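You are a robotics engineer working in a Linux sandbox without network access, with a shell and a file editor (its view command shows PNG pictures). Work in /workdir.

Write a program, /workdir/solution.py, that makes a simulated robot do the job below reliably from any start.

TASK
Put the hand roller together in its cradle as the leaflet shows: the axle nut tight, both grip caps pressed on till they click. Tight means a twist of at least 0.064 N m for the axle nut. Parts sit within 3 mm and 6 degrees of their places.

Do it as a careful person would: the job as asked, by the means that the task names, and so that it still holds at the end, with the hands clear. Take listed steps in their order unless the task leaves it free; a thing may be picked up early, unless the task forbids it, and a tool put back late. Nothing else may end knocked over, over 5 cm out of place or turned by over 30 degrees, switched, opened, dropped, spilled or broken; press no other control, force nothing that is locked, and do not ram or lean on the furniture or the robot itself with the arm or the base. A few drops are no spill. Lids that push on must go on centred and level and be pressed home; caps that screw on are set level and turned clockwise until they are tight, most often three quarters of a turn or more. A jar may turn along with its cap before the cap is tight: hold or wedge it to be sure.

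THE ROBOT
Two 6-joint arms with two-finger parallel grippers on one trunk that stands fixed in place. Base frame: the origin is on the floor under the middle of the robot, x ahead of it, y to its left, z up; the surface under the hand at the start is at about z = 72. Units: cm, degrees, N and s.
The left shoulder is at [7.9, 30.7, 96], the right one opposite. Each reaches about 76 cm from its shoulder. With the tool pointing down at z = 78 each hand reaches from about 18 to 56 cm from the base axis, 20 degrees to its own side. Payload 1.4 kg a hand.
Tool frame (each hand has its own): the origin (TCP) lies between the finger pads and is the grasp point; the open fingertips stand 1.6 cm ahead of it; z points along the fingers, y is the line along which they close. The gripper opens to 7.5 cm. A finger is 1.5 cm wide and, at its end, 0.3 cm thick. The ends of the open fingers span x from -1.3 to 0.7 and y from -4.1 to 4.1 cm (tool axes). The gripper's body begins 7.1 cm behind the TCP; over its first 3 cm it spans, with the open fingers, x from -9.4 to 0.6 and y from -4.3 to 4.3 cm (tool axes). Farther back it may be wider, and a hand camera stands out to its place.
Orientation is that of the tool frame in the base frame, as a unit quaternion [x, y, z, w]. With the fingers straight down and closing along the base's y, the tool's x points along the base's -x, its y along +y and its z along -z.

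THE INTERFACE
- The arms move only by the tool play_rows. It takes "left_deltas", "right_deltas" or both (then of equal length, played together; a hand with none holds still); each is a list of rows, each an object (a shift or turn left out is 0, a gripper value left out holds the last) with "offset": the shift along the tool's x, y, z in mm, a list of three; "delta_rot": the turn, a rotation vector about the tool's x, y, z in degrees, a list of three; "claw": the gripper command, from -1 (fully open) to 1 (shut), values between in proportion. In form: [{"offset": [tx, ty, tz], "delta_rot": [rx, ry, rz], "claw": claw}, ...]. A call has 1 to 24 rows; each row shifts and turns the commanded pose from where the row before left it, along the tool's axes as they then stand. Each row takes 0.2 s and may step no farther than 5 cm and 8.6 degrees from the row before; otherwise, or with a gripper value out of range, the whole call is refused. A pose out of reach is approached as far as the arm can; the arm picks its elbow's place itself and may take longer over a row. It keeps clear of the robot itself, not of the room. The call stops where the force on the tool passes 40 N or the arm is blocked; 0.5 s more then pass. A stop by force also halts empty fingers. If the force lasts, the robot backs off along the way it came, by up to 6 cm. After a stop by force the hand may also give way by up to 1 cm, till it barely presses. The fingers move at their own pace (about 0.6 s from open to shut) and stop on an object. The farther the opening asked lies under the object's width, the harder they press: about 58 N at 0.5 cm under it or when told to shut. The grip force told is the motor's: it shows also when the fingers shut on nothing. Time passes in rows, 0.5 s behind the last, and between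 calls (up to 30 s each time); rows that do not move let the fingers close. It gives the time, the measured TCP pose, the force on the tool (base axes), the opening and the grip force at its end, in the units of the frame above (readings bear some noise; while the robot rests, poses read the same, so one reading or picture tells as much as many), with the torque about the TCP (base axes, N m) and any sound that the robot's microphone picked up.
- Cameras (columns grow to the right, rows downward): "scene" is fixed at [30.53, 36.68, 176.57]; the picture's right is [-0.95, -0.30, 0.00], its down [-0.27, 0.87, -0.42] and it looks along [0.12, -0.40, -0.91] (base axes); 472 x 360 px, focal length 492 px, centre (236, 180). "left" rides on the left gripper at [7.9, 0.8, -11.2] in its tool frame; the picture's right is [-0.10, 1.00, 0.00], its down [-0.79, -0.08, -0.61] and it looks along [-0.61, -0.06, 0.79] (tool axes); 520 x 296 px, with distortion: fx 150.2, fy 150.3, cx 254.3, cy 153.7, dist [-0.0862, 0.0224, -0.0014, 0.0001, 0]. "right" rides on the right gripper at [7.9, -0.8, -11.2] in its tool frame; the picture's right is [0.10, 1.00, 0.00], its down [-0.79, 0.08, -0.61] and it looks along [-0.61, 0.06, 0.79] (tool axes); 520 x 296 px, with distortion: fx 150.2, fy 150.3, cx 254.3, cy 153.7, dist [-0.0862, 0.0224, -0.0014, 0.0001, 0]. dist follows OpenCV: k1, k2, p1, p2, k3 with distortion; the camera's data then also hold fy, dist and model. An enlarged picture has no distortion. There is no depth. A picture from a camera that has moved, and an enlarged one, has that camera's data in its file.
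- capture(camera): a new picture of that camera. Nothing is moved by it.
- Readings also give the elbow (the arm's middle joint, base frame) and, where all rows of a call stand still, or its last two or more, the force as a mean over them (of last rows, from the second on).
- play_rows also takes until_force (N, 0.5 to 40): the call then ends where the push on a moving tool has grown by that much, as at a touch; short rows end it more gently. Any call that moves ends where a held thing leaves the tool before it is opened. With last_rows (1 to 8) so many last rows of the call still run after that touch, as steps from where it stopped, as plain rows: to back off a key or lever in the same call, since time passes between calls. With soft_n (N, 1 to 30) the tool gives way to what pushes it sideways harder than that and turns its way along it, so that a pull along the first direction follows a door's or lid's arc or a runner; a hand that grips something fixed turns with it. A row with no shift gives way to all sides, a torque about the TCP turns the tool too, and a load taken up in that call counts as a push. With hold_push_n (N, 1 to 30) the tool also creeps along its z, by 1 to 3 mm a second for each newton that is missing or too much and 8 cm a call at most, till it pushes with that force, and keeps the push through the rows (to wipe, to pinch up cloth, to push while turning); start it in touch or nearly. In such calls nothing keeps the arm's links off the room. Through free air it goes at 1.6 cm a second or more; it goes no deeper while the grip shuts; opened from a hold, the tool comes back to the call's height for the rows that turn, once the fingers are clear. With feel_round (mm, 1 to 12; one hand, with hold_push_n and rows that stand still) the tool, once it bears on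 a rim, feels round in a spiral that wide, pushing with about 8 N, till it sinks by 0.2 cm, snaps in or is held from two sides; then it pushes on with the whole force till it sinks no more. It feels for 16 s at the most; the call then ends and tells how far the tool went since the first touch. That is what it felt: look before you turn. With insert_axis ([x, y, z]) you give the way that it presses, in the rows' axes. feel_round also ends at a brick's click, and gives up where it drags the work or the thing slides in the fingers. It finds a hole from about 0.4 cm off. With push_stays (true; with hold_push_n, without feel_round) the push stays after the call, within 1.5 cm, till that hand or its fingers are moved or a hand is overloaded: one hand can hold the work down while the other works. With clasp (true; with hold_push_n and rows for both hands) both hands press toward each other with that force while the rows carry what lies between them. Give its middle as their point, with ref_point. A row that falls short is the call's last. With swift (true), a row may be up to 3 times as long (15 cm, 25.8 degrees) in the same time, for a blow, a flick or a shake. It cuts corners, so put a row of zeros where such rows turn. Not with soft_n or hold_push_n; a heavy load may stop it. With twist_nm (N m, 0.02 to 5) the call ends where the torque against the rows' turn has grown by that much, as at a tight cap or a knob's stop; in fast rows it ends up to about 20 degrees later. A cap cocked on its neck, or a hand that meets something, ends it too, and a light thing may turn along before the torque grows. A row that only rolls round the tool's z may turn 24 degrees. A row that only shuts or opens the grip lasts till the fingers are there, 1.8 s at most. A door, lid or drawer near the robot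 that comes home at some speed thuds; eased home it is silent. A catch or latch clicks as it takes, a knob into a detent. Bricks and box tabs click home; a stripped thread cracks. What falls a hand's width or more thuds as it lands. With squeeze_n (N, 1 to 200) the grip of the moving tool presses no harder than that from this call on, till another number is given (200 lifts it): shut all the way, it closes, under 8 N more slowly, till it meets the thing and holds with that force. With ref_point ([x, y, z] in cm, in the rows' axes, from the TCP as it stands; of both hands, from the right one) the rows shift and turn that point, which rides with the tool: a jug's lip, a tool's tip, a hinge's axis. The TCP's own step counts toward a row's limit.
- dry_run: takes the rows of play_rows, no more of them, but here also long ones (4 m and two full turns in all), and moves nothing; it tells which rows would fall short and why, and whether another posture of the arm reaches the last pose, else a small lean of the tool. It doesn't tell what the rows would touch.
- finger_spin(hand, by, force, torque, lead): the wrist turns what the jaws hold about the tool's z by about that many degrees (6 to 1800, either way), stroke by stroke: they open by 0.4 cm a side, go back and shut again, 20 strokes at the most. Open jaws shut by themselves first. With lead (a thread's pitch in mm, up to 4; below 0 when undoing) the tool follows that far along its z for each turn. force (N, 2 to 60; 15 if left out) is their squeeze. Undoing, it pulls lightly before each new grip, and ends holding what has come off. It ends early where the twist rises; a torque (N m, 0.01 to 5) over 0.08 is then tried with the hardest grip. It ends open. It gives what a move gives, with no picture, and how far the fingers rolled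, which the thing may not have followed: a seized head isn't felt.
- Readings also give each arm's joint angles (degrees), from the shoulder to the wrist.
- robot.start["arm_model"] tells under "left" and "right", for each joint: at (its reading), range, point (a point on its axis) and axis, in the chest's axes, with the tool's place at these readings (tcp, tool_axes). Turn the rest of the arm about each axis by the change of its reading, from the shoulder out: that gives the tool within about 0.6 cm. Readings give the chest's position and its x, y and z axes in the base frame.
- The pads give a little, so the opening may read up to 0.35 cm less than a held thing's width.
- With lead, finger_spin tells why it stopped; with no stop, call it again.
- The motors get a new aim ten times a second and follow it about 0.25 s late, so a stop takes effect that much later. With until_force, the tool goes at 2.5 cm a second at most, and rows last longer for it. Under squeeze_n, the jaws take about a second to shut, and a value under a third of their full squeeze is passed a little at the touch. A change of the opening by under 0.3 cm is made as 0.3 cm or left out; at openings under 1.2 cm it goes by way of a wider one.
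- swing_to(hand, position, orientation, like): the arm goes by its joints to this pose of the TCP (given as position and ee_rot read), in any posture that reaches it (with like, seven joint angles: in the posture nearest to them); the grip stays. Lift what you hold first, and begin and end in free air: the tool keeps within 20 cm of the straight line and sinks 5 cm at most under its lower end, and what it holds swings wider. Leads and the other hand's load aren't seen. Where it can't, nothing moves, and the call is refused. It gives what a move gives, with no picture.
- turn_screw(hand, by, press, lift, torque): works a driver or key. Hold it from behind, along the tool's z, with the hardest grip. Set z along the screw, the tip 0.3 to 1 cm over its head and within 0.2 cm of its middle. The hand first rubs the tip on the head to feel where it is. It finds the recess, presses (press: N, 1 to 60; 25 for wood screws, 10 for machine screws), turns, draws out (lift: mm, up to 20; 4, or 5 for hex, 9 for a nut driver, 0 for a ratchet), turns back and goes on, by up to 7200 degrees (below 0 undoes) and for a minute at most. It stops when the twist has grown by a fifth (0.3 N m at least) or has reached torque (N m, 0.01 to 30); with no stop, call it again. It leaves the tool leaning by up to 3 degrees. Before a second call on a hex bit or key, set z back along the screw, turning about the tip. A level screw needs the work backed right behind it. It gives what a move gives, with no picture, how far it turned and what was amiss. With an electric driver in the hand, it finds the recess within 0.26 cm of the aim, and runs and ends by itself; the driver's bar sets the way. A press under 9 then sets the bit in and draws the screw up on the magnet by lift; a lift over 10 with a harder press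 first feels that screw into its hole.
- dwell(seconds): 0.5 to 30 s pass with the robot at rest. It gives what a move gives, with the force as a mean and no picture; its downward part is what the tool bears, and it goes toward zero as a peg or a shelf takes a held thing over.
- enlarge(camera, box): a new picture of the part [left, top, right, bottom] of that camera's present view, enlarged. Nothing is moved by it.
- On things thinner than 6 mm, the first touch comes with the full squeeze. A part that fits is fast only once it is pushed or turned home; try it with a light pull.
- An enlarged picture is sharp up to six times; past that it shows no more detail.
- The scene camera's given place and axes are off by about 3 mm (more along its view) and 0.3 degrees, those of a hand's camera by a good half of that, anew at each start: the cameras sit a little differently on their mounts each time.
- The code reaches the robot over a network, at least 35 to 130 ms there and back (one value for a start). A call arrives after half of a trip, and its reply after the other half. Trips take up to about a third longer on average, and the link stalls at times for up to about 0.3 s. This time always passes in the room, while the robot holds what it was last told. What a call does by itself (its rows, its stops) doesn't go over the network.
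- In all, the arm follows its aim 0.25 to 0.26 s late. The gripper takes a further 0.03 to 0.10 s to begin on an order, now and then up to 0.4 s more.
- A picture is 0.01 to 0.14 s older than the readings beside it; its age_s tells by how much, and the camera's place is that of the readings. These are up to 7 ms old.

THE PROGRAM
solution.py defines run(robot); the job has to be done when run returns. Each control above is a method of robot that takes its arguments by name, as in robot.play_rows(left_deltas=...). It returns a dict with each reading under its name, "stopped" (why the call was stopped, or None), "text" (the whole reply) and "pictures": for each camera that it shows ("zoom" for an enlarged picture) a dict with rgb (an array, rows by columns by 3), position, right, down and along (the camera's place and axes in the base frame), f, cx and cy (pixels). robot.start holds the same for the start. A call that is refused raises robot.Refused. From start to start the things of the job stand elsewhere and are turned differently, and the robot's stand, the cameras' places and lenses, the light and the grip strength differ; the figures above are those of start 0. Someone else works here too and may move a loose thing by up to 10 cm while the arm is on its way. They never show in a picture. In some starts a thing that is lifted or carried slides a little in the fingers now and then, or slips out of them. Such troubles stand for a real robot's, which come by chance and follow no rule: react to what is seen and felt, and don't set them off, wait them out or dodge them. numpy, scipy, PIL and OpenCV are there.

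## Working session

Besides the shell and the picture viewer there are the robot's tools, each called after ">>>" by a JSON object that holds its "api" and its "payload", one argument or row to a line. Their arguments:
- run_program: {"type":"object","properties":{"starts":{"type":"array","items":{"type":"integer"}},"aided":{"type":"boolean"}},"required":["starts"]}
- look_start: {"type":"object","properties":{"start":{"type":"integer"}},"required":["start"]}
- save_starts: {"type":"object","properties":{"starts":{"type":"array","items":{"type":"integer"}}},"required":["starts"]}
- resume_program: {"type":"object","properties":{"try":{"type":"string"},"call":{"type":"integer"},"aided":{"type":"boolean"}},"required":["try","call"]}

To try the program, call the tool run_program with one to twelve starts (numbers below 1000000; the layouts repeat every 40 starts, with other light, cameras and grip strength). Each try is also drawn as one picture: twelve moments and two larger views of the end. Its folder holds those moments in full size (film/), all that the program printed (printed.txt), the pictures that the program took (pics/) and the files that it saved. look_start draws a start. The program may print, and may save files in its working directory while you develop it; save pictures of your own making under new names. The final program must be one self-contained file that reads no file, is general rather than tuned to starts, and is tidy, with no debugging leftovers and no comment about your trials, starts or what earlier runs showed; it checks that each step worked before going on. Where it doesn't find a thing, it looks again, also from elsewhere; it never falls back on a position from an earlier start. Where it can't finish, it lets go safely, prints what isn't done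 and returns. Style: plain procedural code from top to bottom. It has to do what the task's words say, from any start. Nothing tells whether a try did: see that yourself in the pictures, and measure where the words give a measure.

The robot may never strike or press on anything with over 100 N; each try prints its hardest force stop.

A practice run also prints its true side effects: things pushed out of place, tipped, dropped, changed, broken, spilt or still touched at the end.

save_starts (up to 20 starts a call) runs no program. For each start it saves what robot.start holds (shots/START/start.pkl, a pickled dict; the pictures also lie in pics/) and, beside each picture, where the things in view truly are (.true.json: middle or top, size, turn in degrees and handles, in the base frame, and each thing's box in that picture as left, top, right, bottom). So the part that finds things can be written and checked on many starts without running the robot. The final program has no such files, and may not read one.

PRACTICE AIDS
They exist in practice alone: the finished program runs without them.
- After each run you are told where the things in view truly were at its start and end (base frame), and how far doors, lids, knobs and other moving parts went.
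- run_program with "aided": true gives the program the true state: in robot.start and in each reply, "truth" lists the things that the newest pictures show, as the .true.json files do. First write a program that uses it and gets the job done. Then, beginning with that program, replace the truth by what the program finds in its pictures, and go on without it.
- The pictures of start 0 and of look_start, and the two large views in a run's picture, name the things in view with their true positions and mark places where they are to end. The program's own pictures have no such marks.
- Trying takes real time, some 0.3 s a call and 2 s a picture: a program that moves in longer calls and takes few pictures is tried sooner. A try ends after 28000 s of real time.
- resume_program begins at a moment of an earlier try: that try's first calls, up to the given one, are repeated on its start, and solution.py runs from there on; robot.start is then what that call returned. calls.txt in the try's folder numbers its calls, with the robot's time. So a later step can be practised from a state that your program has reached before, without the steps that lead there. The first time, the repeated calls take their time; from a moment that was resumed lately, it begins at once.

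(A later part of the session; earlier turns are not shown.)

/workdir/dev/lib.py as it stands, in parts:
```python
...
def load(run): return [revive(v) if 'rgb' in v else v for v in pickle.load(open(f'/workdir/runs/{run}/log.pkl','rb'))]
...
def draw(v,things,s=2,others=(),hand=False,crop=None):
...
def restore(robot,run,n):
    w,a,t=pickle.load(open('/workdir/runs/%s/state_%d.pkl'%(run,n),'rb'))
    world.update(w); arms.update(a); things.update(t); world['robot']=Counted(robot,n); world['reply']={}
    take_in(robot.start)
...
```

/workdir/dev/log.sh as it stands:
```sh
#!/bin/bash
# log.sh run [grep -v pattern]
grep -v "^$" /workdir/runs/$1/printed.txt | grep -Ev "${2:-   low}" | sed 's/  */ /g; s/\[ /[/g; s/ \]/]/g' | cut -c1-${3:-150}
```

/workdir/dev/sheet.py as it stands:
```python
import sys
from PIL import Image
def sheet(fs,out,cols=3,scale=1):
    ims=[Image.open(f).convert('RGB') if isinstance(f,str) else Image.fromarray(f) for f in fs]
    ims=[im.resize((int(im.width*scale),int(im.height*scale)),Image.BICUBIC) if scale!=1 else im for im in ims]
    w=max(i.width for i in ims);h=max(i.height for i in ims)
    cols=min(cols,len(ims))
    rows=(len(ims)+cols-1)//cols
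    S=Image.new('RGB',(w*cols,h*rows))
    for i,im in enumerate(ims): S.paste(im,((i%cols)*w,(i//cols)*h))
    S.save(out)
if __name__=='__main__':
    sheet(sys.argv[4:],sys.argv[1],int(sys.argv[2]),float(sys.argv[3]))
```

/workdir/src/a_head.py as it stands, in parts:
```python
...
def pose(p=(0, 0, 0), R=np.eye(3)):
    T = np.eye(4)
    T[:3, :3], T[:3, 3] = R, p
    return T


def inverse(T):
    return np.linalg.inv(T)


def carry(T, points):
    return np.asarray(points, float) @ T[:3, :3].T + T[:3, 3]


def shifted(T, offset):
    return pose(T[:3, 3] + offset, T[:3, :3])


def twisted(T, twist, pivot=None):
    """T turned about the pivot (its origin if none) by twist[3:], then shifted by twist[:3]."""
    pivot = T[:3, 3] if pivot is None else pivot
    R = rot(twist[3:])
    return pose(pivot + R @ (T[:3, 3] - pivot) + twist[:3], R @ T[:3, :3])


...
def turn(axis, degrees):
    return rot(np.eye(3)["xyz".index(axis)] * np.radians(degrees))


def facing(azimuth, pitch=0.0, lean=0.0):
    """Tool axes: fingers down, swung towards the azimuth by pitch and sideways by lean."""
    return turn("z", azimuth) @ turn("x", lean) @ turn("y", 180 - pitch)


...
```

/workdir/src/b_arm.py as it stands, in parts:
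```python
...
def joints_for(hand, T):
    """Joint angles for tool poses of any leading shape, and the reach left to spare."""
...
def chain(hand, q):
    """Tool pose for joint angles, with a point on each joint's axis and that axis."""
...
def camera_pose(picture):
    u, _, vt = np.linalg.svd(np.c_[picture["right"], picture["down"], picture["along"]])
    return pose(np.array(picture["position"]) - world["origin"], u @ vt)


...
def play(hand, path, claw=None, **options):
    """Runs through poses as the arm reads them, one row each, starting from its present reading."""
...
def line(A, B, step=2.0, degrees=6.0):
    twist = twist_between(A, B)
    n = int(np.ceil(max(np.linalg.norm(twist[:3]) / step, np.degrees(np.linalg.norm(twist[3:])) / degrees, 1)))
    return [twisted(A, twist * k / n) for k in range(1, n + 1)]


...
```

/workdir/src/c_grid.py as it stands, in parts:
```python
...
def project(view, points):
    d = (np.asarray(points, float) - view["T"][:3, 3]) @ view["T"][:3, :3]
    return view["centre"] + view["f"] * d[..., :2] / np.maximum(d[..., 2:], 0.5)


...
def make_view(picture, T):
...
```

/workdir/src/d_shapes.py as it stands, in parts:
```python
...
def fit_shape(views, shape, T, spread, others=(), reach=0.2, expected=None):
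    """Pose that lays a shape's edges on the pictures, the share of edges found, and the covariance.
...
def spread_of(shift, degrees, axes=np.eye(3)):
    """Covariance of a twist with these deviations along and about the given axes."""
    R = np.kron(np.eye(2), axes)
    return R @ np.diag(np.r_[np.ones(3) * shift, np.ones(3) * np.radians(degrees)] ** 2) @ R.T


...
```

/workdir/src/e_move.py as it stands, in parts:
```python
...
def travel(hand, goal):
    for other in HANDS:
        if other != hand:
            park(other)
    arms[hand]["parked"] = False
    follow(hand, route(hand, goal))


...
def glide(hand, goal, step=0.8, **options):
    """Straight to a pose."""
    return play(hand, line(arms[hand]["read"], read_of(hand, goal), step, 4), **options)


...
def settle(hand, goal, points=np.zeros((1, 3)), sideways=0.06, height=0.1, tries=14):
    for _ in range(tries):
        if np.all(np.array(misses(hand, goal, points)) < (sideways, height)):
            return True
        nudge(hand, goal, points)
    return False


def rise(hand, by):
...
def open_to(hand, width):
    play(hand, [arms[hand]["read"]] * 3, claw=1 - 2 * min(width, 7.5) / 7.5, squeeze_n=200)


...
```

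View /workdir/runs/023_start2/film.png

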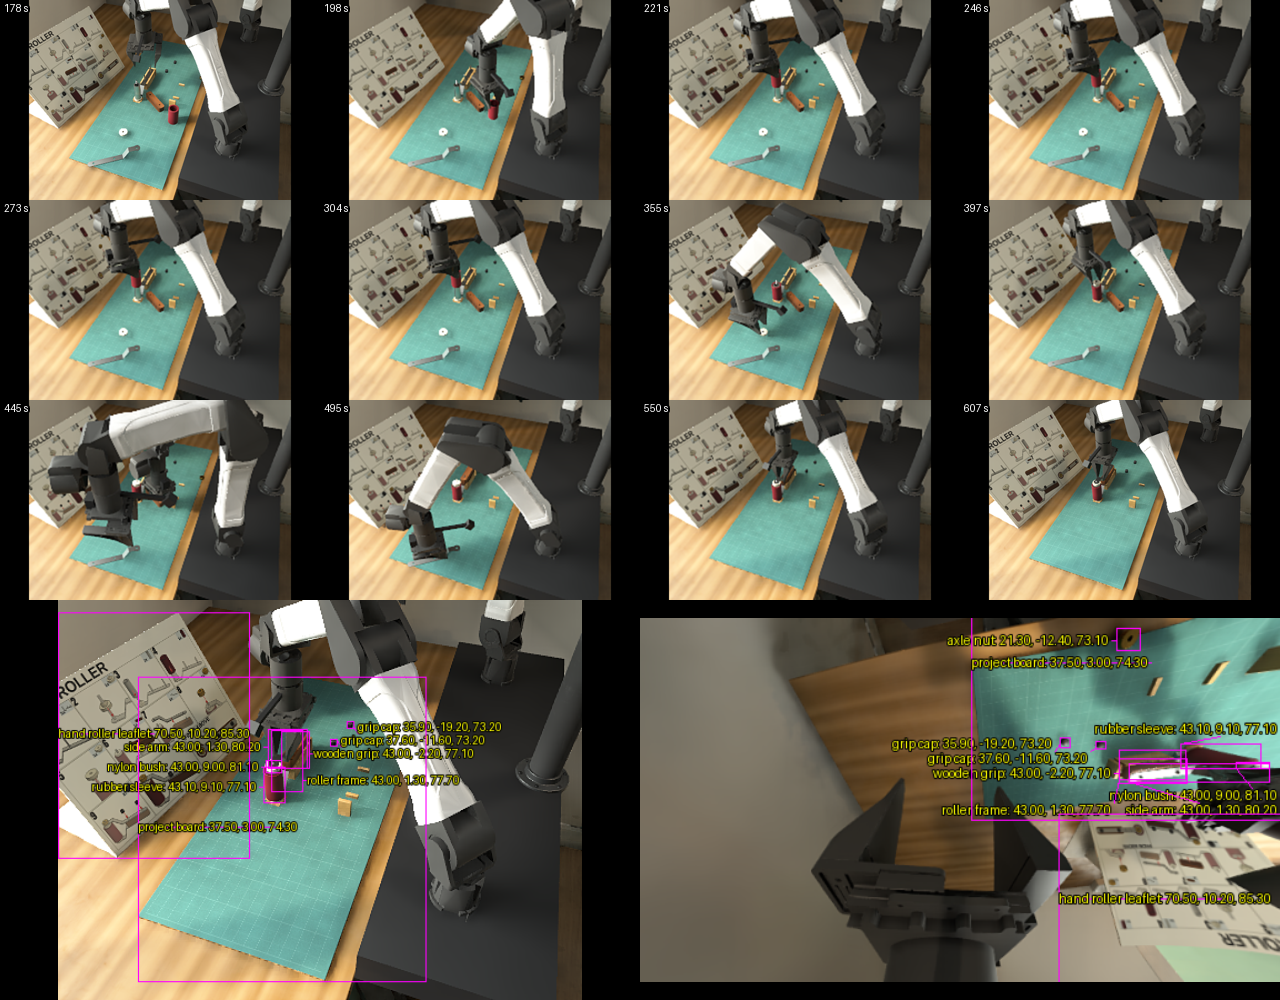

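```bash
cd /workdir; dev/log.sh 023_start2 ZZZ | awk '$1>=217 && $1<=332' | grep -v hold | awk '{print}' | sed 's/ lag//; s/low //' | cut -c1-60 | grep -E "^ ?[0-9]+ (6\.|7\.0|caught|[0-5]\.)" | paste - - | head -40; cd dev; cat > t7.py <<'E'
from lib import *
L=[v for v in load('023_start2') if v['tag']=='two' and 400<v['time']<412]
ims=[]
for v in L[1::4]:
    th=v['things']; ims.append(draw(v,[('bush',th['upper bush']['T']),('sleeve',th['sleeve']['T'])],s=1))
sheet(ims,'/workdir/pics/a.png',2)
E
python3 t7.py
```

```text
 218 7.08 -0.34 [-0.06 0.09] [2.4 -1.6 1.4] 3.78	 219 7.08 -0.14 [0.01 -0.11] [6.3 -2.2 1.8] 3.78
 220 7.06 0.04 [-0.01 -0.02] [4. -1.2 3.] 3.78	 221 7.05 0.23 [-0.26 -0.2] [4.6 -3.2 3.5] 3.78
 222 7.01 0.39 [-0.29 -0.16] [-8.9 4.7 -0.5] 3.78	 223 7.01 0.59 [0.14 0.01] [-0.1 -0.5 3.6] 3.78
 224 6.98 0.76 [0.31 -0.3] [4.1 -0.9 5.2] 3.78	 224 caught at [6.98]
 231 7.06 0.00 [-1.24 1.17] [-9.9 5.9 -2.3] 3.78	 232 7.09 0.24 [-0.21 -0.03] [9.3 -4.6 2.] 3.78
 233 7.04 0.38 [-0.13 0.23] [2.3 -1.4 2.9] 3.78	 234 7.05 0.59 [-0.21 0.13] [4.3 -2.6 3.] 3.78
 234 7.02 0.76 [-0.31 -0.33] [3.1 -1.6 4.1] 3.78	 234 caught at [7.02]
 248 7.06 0.00 [0.24 -0.63] [-5.6 2.7 -1.3] 3.78	 248 7.03 0.17 [0.65 -0.58] [2.1 0.2 1.3] 3.78
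 249 7.02 0.36 [0.83 -0.5] [9.6 -4.7 4.1] 3.78	 250 6.99 0.53 [0.74 -0.58] [4.8 -1.4 4.3] 3.78
 252 6.95 0.69 [-0.43 -0.97] [3.5 -1.7 3.3] 3.78	 253 6.86 0.30 [-0.63 -1.43] [2. -0.9 3.9] 3.78
 254 6.84 0.48 [-0.67 -1.18] [-2.2 1.8 2.6] 3.78	 254 6.82 0.66 [-0.11 -1.77] [-0.8 0.8 4.3] 3.78
 255 6.75 0.78 [0.48 -1.43] [-10.5 5.6 2.6] 3.81	 255 caught at [6.89]
 266 7.05 0.00 [-1.08 0.31] [1.8 -1.4 -1.] 3.78	 267 7.04 0.18 [-0.12 0.28] [6. -2.7 2.4] 3.78
 268 6.96 0.30 [-0.67 0.39] [-3.2 2.3 1.9] 3.78	 269 7.00 0.55 [-0.38 0.38] [6.6 -2.7 2.8] 3.78
 270 6.96 0.71 [-0.27 0.63] [2.2 -1.5 3.] 3.78	 270 caught at [6.99]
 295 7.03 0.00 [-2.4 1.13] [2.2 -1. 1.9] 3.78	 296 7.02 0.19 [-2.2 0.84] [-0.1 -0.3 1.1] 3.78
 296 7.00 0.37 [-1.88 0.98] [-1.1 1.1 2.4] 3.78	 297 6.95 0.52 [-1.22 -0.02] [0.9 -0.1 4.9] 3.78
 298 6.96 0.73 [-0.74 0.46] [-1.6 0.1 2.8] 3.78	 298 caught at [6.96]
 315 7.02 0.03 [0.31 0.02] [2.1 -2.3 1.6] 3.78	 316 7.02 0.23 [0.29 0.04] [1. 0.5 2.4] 3.78
 317 7.00 0.41 [0.36 0.02] [0.4 -0.3 3.2] 3.78	 318 6.94 0.55 [0.14 0.09] [3.5 -1.3 4.2] 3.78
 318 6.85 0.30 [0.37 0.26] [2.3 -0.8 5.2] 3.81	 320 6.72 0.30 [-0.34 -0.02] [-1.1 -0.1 4.1] 3.81
 320 5.55 0.00 [-2.1 0.59] [0. 0.3 0.3] 3.78	 322 5.02 0.00 [-1.52 -2.23] [0.7 0.2 0.1] 3.78
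 322 4.50 0.00 [-1.22 -2.03] [7.4 -2.8 -0.3] 3.78	 323 4.09 0.09 [-1.18 -1.57] [-7.6 4.3 0.4] 3.78
 324 3.52 0.01 [-0.39 -0.72] [-3.9 3.1 -0.6] 3.78	 325 3.32 0.30 [0.2 -1.33] [0.3 -1. 0.8] 3.78
 326 2.96 0.14 [0.8 -0.18] [8.2 -4. -0.3] 3.78	 327 2.64 0.30 [0.41 -1.56] [-0.2 1.1 -0.4] 3.78
 327 2.56 0.30 [0.54 -0.84] [-0.1 0.2 1.8] 3.78	 328 2.27 0.21 [0.2 -0.63] [-0.2 -0.4 0.9] 3.78
 329 1.70 0.14 [-0.84 -0.38] [-9.9 5.3 1.] 3.78	 330 1.21 0.15 [0.38 -0.7] [0.2 -0.2 0.7] 3.78
 331 0.80 0.24 [0.92 0.74] [5.3 -3. -0.3] 3.78	 332 0.19 0.13 [0.58 0.59] [1.2 0.2 1.1] 3.78
 332 0.08 0.17 [0.48 0.36] [0.9 -0.9 1.] 3.78	
```

View /workdir/pics/a.png

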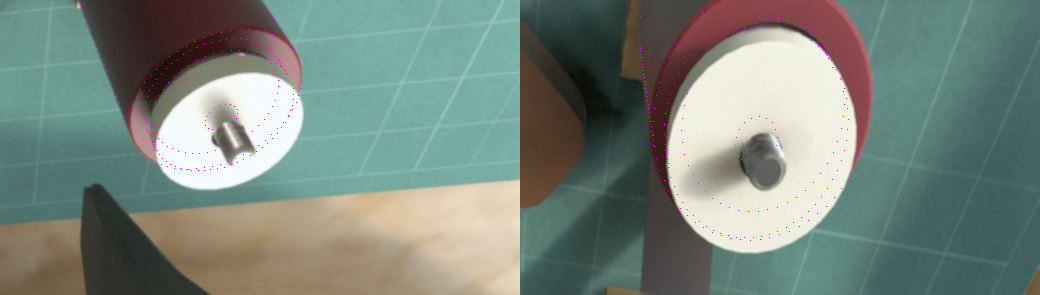

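```bash
cd /workdir/dev; cat > t7.py <<'E'
from lib import *
L=[v for v in load('023_start2') if v['tag']=='hold' and v['name']=='sleeve' and 220<v['time']<300]
ims=[]
for v in L[:3]:
    th=v['things']; S=v['fit']; C=th['core']['T']
    G,s,_=fit_shape([v],SHAPES['core'],C,spread_of((0.15,.15,.01),0.01),[('sleeve',S)],0.25)
    print('sleeve low',carry(S,[0,0,7]),'core top',carry(C,[0,0,0]),'core seen',carry(G,[0,0,0]),s, 'tool y',v['tool'][:3,1],'x',v['tool'][:3,0])
    im=draw(v,[('sleeve',S)],s=4); im2=draw(v,[('core',C)],s=4,others=[('sleeve',S)])
    im=np.where((im2==[255,0,255]).all(2,keepdims=True),np.uint8([255,255,0]),im)
    ims.append(im[:400,780:1300])
sheet(ims,'/workdir/pics/a.png',3)
E
python3 t7.py
```

```text
sleeve low [5.52 5.99 7.93] core top [5.46 6.03 7.97] core seen [5.5  6.01 7.97] 0.9393939393939394 tool y [-0.64  0.77 -0.01] x [-0.77 -0.64  0.  ]
sleeve low [5.45 6.04 7.98] core top [5.46 6.03 7.97] core seen [5.49 5.97 7.97] 0.9117647058823529 tool y [-0.64  0.77 -0.01] x [-0.77 -0.64  0.  ]
sleeve low [5.55 5.88 7.85] core top [5.46 6.03 7.97] core seen [5.51 6.03 7.97] 0.8857142857142857 tool y [-0.64  0.77 -0.02] x [-0.77 -0.64  0.  ]
```

View /workdir/pics/a.png

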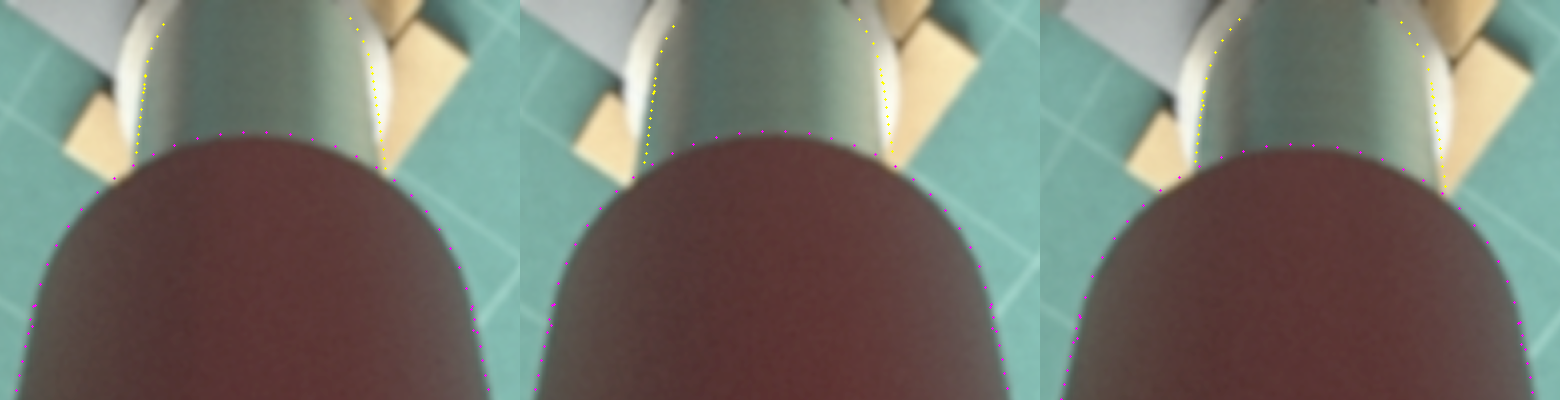

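```bash
cd /workdir; awk '$2>222 && $2<226' runs/023_start2/calls.txt; head -3 runs/023_start2/calls.txt; cat > solution.py <<'E'
import sys; sys.path.insert(0,'/workdir/dev')
from lib import *
def run(robot):
    world['origin']=np.array([37.5,3,72.6])
    p=robot.capture(camera='scene')['pictures']['scene']
    v=dict(T=camera_pose(p),f=p['f'],centre=np.array([p['cx'],p['cy']]))
    u=project(v,[5.5,6,8.0]); 
    r=robot.enlarge(camera='scene',box=[int(u[0]-39),int(u[1]-30),int(u[0]+39),int(u[1]+30)])
    print(v['T'][:3,3], r.get('truth'))
    cv2.imwrite('z.png',cv2.resize(r['pictures']['zoom']['rgb'][...,::-1],None,fx=2,fy=2,interpolation=cv2.INTER_CUBIC))
E
```

```text
236 222.7 s play_rows
237 223.5 s play_rows
238 223.6 s enlarge
239 224.7 s play_rows
240 225.5 s play_rows
1 2.0 s play_rows
2 3.6 s play_rows
3 3.7 s enlarge
```

>>> {"api": "resume_program", "payload": {
  "try": "023_start2",
  "call": 237,
  "aided": true
}}

```text
start 2: the program ran to its end; ended at 224 s after 2 calls; force stops 0; side effects: br sleeve is still touched; picture: runs/024_start2/film.png
truly, at the start (base frame, cm): nylon bush middle [23.6, 23.3, 73.3], turned -141.0 degrees; roller core middle [27.6, 1.0, 76.1], turned -138.0 degrees; rubber sleeve middle [26.1, 15.2, 76.1], turned -99.0 degrees; nylon bush middle [41.0, 27.0, 73.3], turned 90.0 degrees; wooden grip middle [35.7, 8.9, 73.7], turned 143.0 degrees; side arm middle [39.4, 37.2, 74.3], turned 35.0 degrees; axle nut middle [21.3, -12.4, 73.1], turned 157.0 degrees; grip cap middle [37.6, -11.6, 73.2], turned 136.0 degrees; grip cap middle [35.9, -19.2, 73.2], turned 135.0 degrees; roller frame middle [43.0, 1.3, 77.7], turned -90.0 degrees; project board middle [37.5, 3.0, 74.3], turned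 -90.0 degrees; hand roller leaflet middle [70.5, 10.2, 85.3], turned -100.0 degrees
truly, at the end (base frame, cm): nylon bush middle [43.0, 9.0, 73.6], turned 115.0 degrees; roller core middle [43.0, 9.0, 77.1], turned -39.0 degrees; rubber sleeve middle [43.0, 9.1, 84.1], turned -20.0 degrees; nylon bush middle [41.0, 27.0, 73.3], turned 90.0 degrees; wooden grip middle [35.7, 8.9, 73.7], turned 143.0 degrees; side arm middle [39.4, 37.2, 74.3], turned 35.0 degrees; axle nut middle [21.3, -12.4, 73.1], turned 157.0 degrees; grip cap middle [37.6, -11.6, 73.2], turned 136.0 degrees; grip cap middle [35.9, -19.2, 73.2], turned 135.0 degrees; roller frame middle [43.0, 1.3, 77.7], turned -90.0 degrees; project board middle [37.5, 3.0, 74.3], turned -90.0 degrees; hand roller leaflet middle [70.5, 10.2, 85.3], turned -100.0 degrees
[-27.28  70.9   73.33] [{'name': 'nylon bush', 'centre': [43.0, 9.0, 73.6], 'size': [3.0, 2.9, 1.5], 'yaw': 115.0, 'tilt': 0, 'foot_top_z': [72.9, 74.4]}, {'name': 'roller core', 'centre': [43.0, 9.0, 77.1], 'size': [2.5, 2.5, 7.0], 'yaw': -39.0, 'tilt': 0, 'foot_top_z': [73.6, 80.6]}, {'name': 'rubber sleeve', 'centre': [43.0, 9.1, 84.1], 'size': [3.8, 3.8, 7.0], 'yaw': -20.0, 'tilt': 0, 'foot_top_z': [80.6, 87.6]}, {'name': 'nylon bush', 'centre': [41.0, 27.0, 73.3], 'size': [3.0, 2.9, 1.5], 'yaw': 90.0, 'tilt': 180, 'foot_top_z': [72.6, 74.1]}, {'name': 'wooden grip', 'centre': [35.7, 8.9, 73.7], 'size': [10.4, 2.6, 2.2], 'yaw': 143.0, 'tilt': 0, 'foot_top_z': [72.6, 74.8]}, {'name': 'side arm', 'centre': [39.4, 37.2, 74.3], 'size': [17.6, 2.2, 3.4], 'yaw': 35.0, 'tilt': 0, 'foot_top_z': [72.6, 76.0]}, {'name': 'axle nut', 'centre': [21.3, -12.4, 73.1], 'size': [2.2, 2.2, 1.0], 'yaw': 157.0, 'tilt': 0, 'foot_top_z': [72.6, 73.6]}, {'name':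 'grip cap', 'centre': [37.6, -11.6, 73.2], 'size': [1.4, 1.4, 1.2], 'yaw': 136.0, 'tilt': 0, 'foot_top_z': [72.6, 73.8]}, {'name': 'grip cap', 'centre': [35.9, -19.2, 73.2], 'size': [1.4, 1.4, 1.2], 'yaw': 135.0, 'tilt': 0, 'foot_top_z': [72.6, 73.8]}, {'name': 'roller frame', 'centre': [43.0, 1.3, 77.7], 'size': [17.6, 2.2, 10.2], 'yaw': -90.0, 'tilt': 0, 'foot_top_z': [72.6, 82.8]}, {'name': 'project board', 'centre': [37.5, 3.0, 74.3], 'size': [78.0, 33.0, 4.5], 'yaw': -90.0, 'tilt': 0, 'foot_top_z': [72.0, 76.5]}, {'name': 'hand roller leaflet', 'centre': [70.5, 10.2, 85.3], 'size': [42.0, 19.3, 26.5], 'yaw': -100.0, 'tilt': 0, 'foot_top_z': [72.0, 98.5]}]
```

View /workdir/runs/024_start2/z.png

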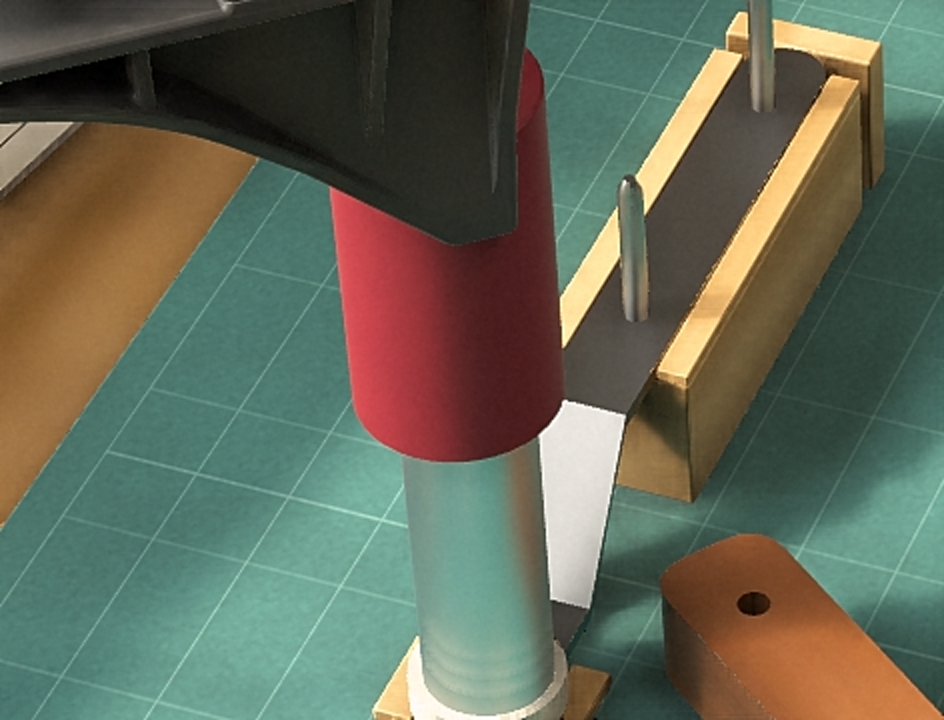

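```bash
cd /workdir/dev; ls ../runs/024_start2/pics | tail -4; cat > t7.py <<'E'
from lib import *
import json
from PIL import Image
world['origin']=np.array([37.5,3,72.6])
f=sorted(glob.glob('/workdir/runs/024_start2/pics/*zoom*.png'))[-1]; j=json.load(open(f[:-3]+'json')); print({k:j[k] for k in j if k in('f','cx','cy')})
j['rgb']=np.array(Image.open(f).convert('RGB'))
s=make_view(j,camera_pose(j))
v=[v for v in load('023_start2') if v['tag']=='hold' and v['name']=='sleeve' and 220<v['time']<300][0]
S=v['fit']; F=pose([5.5,6,0],turn('z',-90))
G,sh,_=fit_shape([s],SHAPES['frame'],F,spread_of(0.4,0.01),[('sleeve',S),('core',pose([5.5,6,1]))],0.8)
G,sh,_=fit_shape([s],SHAPES['frame'],G,spread_of(0.1,0.01),[('sleeve',S),('core',pose([5.5,6,1]))],0.2); print(G[:3,3],sh)
s['T']=shifted(s['T'],F[:3,3]-G[:3,3])
S2,sh,_=fit_shape([s,v],SHAPES['sleeve'],S,spread_of(0.2,2),[],0.3); print(sh,'top',carry(S,[0,0,0]),carry(S2,[0,0,0]),'low',carry(S,[0,0,7]),carry(S2,[0,0,7]))
a=draw(s,[('sleeve',S),('core',pose([5.5,6,1])),('frame',F)],s=2); b=draw(v,[('sleeve',S2)],s=3,crop=(620,880))
sheet([a[:720,200:800],b[:720,:600]],'/workdir/pics/a.png',2)
E
python3 t7.py
```

```text
269_scene.json
269_scene.png
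270_zoom.json
270_zoom.png
{'f': 2704.1, 'cx': 482.0, 'cy': 360.0}
[ 5.7   6.25 -0.28] 0.5143487858719646
0.6486486486486487 top [ 5.54  6.02 14.93] [ 5.55  6.03 14.89] low [5.52 5.99 7.93] [5.54 6.01 7.89]
```

View /workdir/pics/a.png

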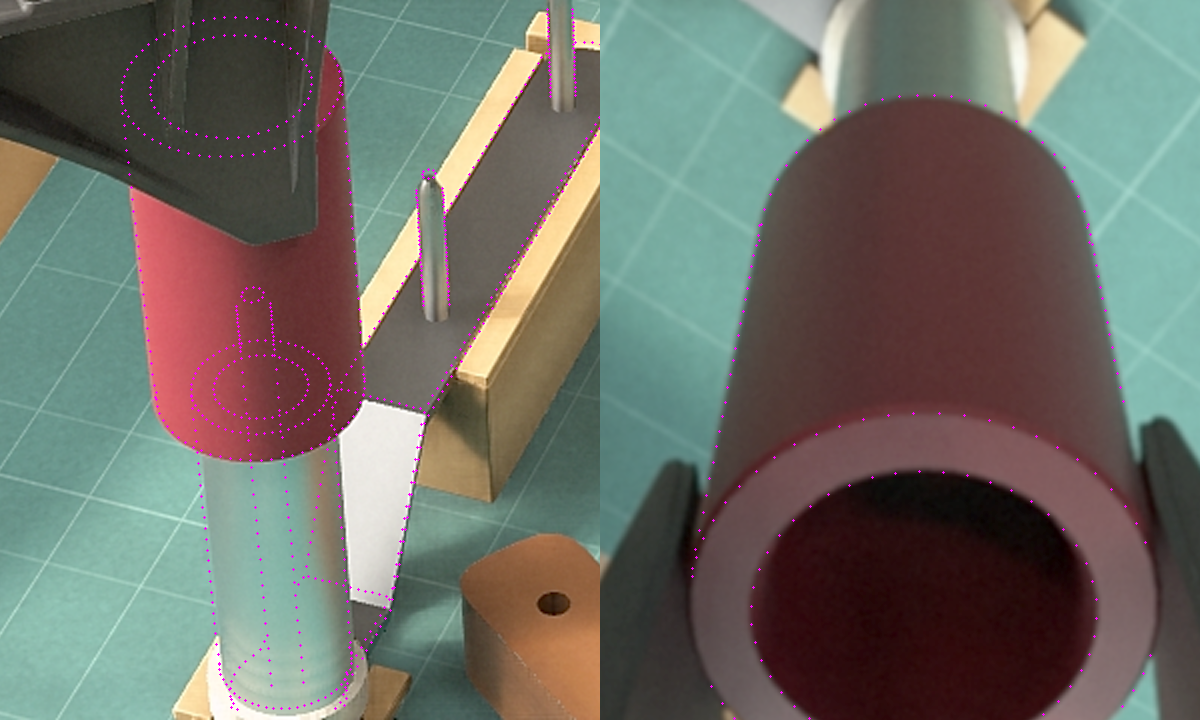

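```bash
cd /workdir; cat > solution.py <<'E'
import sys; sys.path.insert(0,'/workdir/dev')
from main1 import *
def run(robot):
    restore(robot,'021_start2',186); h='left'
    G=pose([10,20,1.9],facing(-10,30)); travel(h,shifted(G,3*UP)); open_to(h,0.0); glide(h,G); settle(h,G)
    rng=np.random.default_rng(0); rec=[]
    def step(tw):
        a=arms[h]['read']; b=twisted(a,tw); play(h,line(a,b,0.5,2)+[b]*3); r=world['reply']
        rec.append((a,b,arms[h]['read'],np.r_[r['left_contact_force'],r['left_torque']]))
    step(np.zeros(6))
    for k in range(3): step(np.r_[0,0,-1.0,0,0,0])
    for k in range(7):
        tw=rng.normal(0,1,6)*[.6,.6,.5,.03,.03,.04]; step(tw); step(-tw)
    X=[];Y=[]
    def tau(T,w):
        _,p,ax=chain(h,joints_for(h,T)[0]); return np.cross(ax,(T[:3,3]-p)/100)@w[:3]+ax@w[3:]
    cmd=rec[0][0]
    for i,(a,b,c,w) in enumerate(rec):
        cmd=cmd@inverse(a)@b
        X.append(joints_for(h,cmd)[0]-joints_for(h,c)[0]); Y.append(-tau(c,w))
    X=np.array(X);Y=np.array(Y)
    print([r[3][:3] for r in rec[:5]])
    for j in range(6):
        k=np.polyfit(X[:,j],Y[:,j],1); print(j,k,np.std(Y[:,j]-np.polyval(k,X[:,j])).round(3),np.std(Y[:,j]).round(3))
    pickle.dump(rec,open('rec.pkl','wb'))
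    rise(h,5)
E
```

```text
(no output)
```

>>> {"api": "resume_program", "payload": {
  "try": "021_start2",
  "call": 186
}}

```text
start 2: the program ran to its end; ended at 227 s after 31 calls; force stops 0; side effects: none; picture: runs/025_start2/film.png
truly, at the start (base frame, cm): nylon bush middle [23.6, 23.3, 73.3], turned -141.0 degrees; roller core middle [27.6, 1.0, 76.1], turned -138.0 degrees; rubber sleeve middle [26.1, 15.2, 76.1], turned -99.0 degrees; nylon bush middle [41.0, 27.0, 73.3], turned 90.0 degrees; wooden grip middle [35.7, 8.9, 73.7], turned 143.0 degrees; side arm middle [39.4, 37.2, 74.3], turned 35.0 degrees; axle nut middle [21.3, -12.4, 73.1], turned 157.0 degrees; grip cap middle [37.6, -11.6, 73.2], turned 136.0 degrees; grip cap middle [35.9, -19.2, 73.2], turned 135.0 degrees; roller frame middle [43.0, 1.3, 77.7], turned -90.0 degrees; project board middle [37.5, 3.0, 74.3], turned -90.0 degrees; hand roller leaflet middle [70.5, 10.2, 85.3], turned -100.0 degrees
truly, at the end (base frame, cm): nylon bush middle [43.0, 9.0, 73.6], turned 115.0 degrees; roller core middle [43.0, 9.0, 77.1], turned -39.0 degrees; rubber sleeve middle [26.1, 15.2, 76.1], turned -99.0 degrees; nylon bush middle [41.0, 27.0, 73.3], turned 90.0 degrees; wooden grip middle [35.7, 8.9, 73.7], turned 143.0 degrees; side arm middle [39.4, 37.2, 74.3], turned 35.0 degrees; axle nut middle [21.3, -12.4, 73.1], turned 157.0 degrees; grip cap middle [37.6, -11.6, 73.2], turned 136.0 degrees; grip cap middle [35.9, -19.2, 73.2], turned 135.0 degrees; roller frame middle [43.0, 1.3, 77.7], turned -90.0 degrees; hand roller leaflet middle [70.5, 10.2, 85.3], turned -100.0 degrees; project board middle [37.5, 3.0, 74.3], turned -90.0 degrees
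[array([-0.6,  0.1,  0.1]), array([-1.1,  0.5,  1.8]), array([-4.7,  1.4,  8. ]), array([-8.3,  1.8, 14.9]), array([-5. ,  1.3, 10.4])]
0 [38.91 -0.19] 0.172 0.215
1 [61.88  0.39] 0.407 1.056
2 [86.27 -0.66] 0.388 0.776
3 [14.24 -0.12] 0.289 0.478
4 [ 4.67 -0.05] 0.071 0.083
5 [ 4.12 -0.04] 0.034 0.038
```

```bash
cd /workdir/dev; cat > t7.py <<'E'
from lib import *
rec=pickle.load(open('/workdir/runs/025_start2/rec.pkl','rb')); world['origin']=np.array([37.62,3.12,72.6]); h='left'
def tau(T,w):
    _,p,ax=chain(h,joints_for(h,T)[0]); return np.cross(ax,(T[:3,3]-p)/100)@w[:3]+ax@w[3:]
cmd=rec[0][0]; X=[];Y=[];Q=[]
for a,b,c,w in rec:
    cmd=cmd@inverse(a)@b; X.append(joints_for(h,cmd)[0]-joints_for(h,c)[0]); Y.append(-tau(c,w)); Q.append(joints_for(h,c)[0])
X=np.degrees(X);Y=np.array(Y)
for x,y,r in zip(X,Y,rec): print(x[:5],y[:5],r[3][:3],r[2][:3,3])
E
python3 t7.py | sed 's/  */ /g'
```

```text
[ 0.01 -0. 0.01 -0. -0.01] [-0.01 -0.06 -0.21 -0.11 -0. ] [-0.6 0.1 0.1] [10.23 19.59 2.56]
[ 0.13 0.35 0.42 -0.78 -0.1 ] [-0.09 0.45 -0.09 -0.14 -0.04] [-1.1 0.5 1.8] [10.35 19.5 1.87]
[ 0.25 1.95 0.29 -1.78 -0.34] [-0.21 2.06 -0.25 -0.54 -0.08] [-4.7 1.4 8. ] [10.47 19.45 1.79]
[ 0.21 3.35 0.51 -2.82 -0.26] [-0.11 4.06 -0.13 -0.77 -0.09] [-8.3 1.8 14.9] [10.79 19.39 1.72]
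[ 0.16 2.58 0.77 -1.76 -0.1 ] [-0.12 2.94 0.17 -0.4 -0.07] [-5. 1.3 10.4] [11.17 19.26 1.76]
[ 0.32 3.07 0.36 -1.11 -0.71] [ 0.02 3.1 -0.27 -0.62 -0.03] [-7.1 1.1 11.5] [11.24 19.34 1.74]
[ 0.37 3.42 0.37 -1.06 0.2 ] [ 0.3 4.09 0.41 -0.32 0.07] [-6.8 0.4 13.7] [12.15 19.59 1.65]
[-0.28 2.27 0.82 1.06 0.62] [-0.11 3.24 1.33 0.38 0.03] [-2. 0.7 8.9] [12.13 19.27 1.72]
[-0.13 2.13 1.45 3.18 -0.73] [-0.14 2.91 1.43 0.63 -0.08] [-1.1 0.5 7.5] [11.96 19.19 1.73]
[ 0.03 2.48 0.59 1.24 -0.16] [-0.31 3.2 0.41 -0.08 -0.08] [-5.1 1.7 10.2] [12.13 19.23 1.74]
[ 0.24 2.67 1.07 -0.2 0.72] [-0.01 3.23 0.38 -0.18 0.03] [-5.2 1. 10.6] [12.18 19.43 1.75]
[ 0.22 2.52 0.76 0.95 -1.01] [-0.22 2.57 -0.21 -0.37 -0.19] [-6. 1.5 9.1] [12.18 19.33 1.79]
[ 0.11 3.39 0.67 -0.68 -0.37] [ 0.12 3.98 -0.18 -0.58 -0.01] [-8.7 1.2 14.1] [12.34 19.4 1.7 ]
[-0.18 2.29 1.1 0.98 0.25] [-0.28 3.21 0.92 0.11 -0.13] [-3.2 1.2 9.6] [12.33 19.22 1.75]
[-0.18 1.86 1.63 1.76 -0.2 ] [-0.73 3.27 1.98 0.74 -0.27] [0.5 1.7 7.9] [12.27 19.12 1.75]
[ 0.28 2.38 0.54 1.83 -1.1 ] [-0.08 2.77 0.31 -0.12 -0.17] [-4.6 0.9 9. ] [12.29 19.27 1.73]
[-0.03 1.41 1.62 1.59 -0.19] [-0.27 2.7 2.33 1.01 -0.12] [2.7 0.3 5.4] [12.22 19.05 1.87]
[ 0.28 2.33 0.94 1.25 -1.11] [ 0.13 2.93 0.67 0.06 -0.08] [-3.8 0.3 8.9] [12.34 19.27 1.77]
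```

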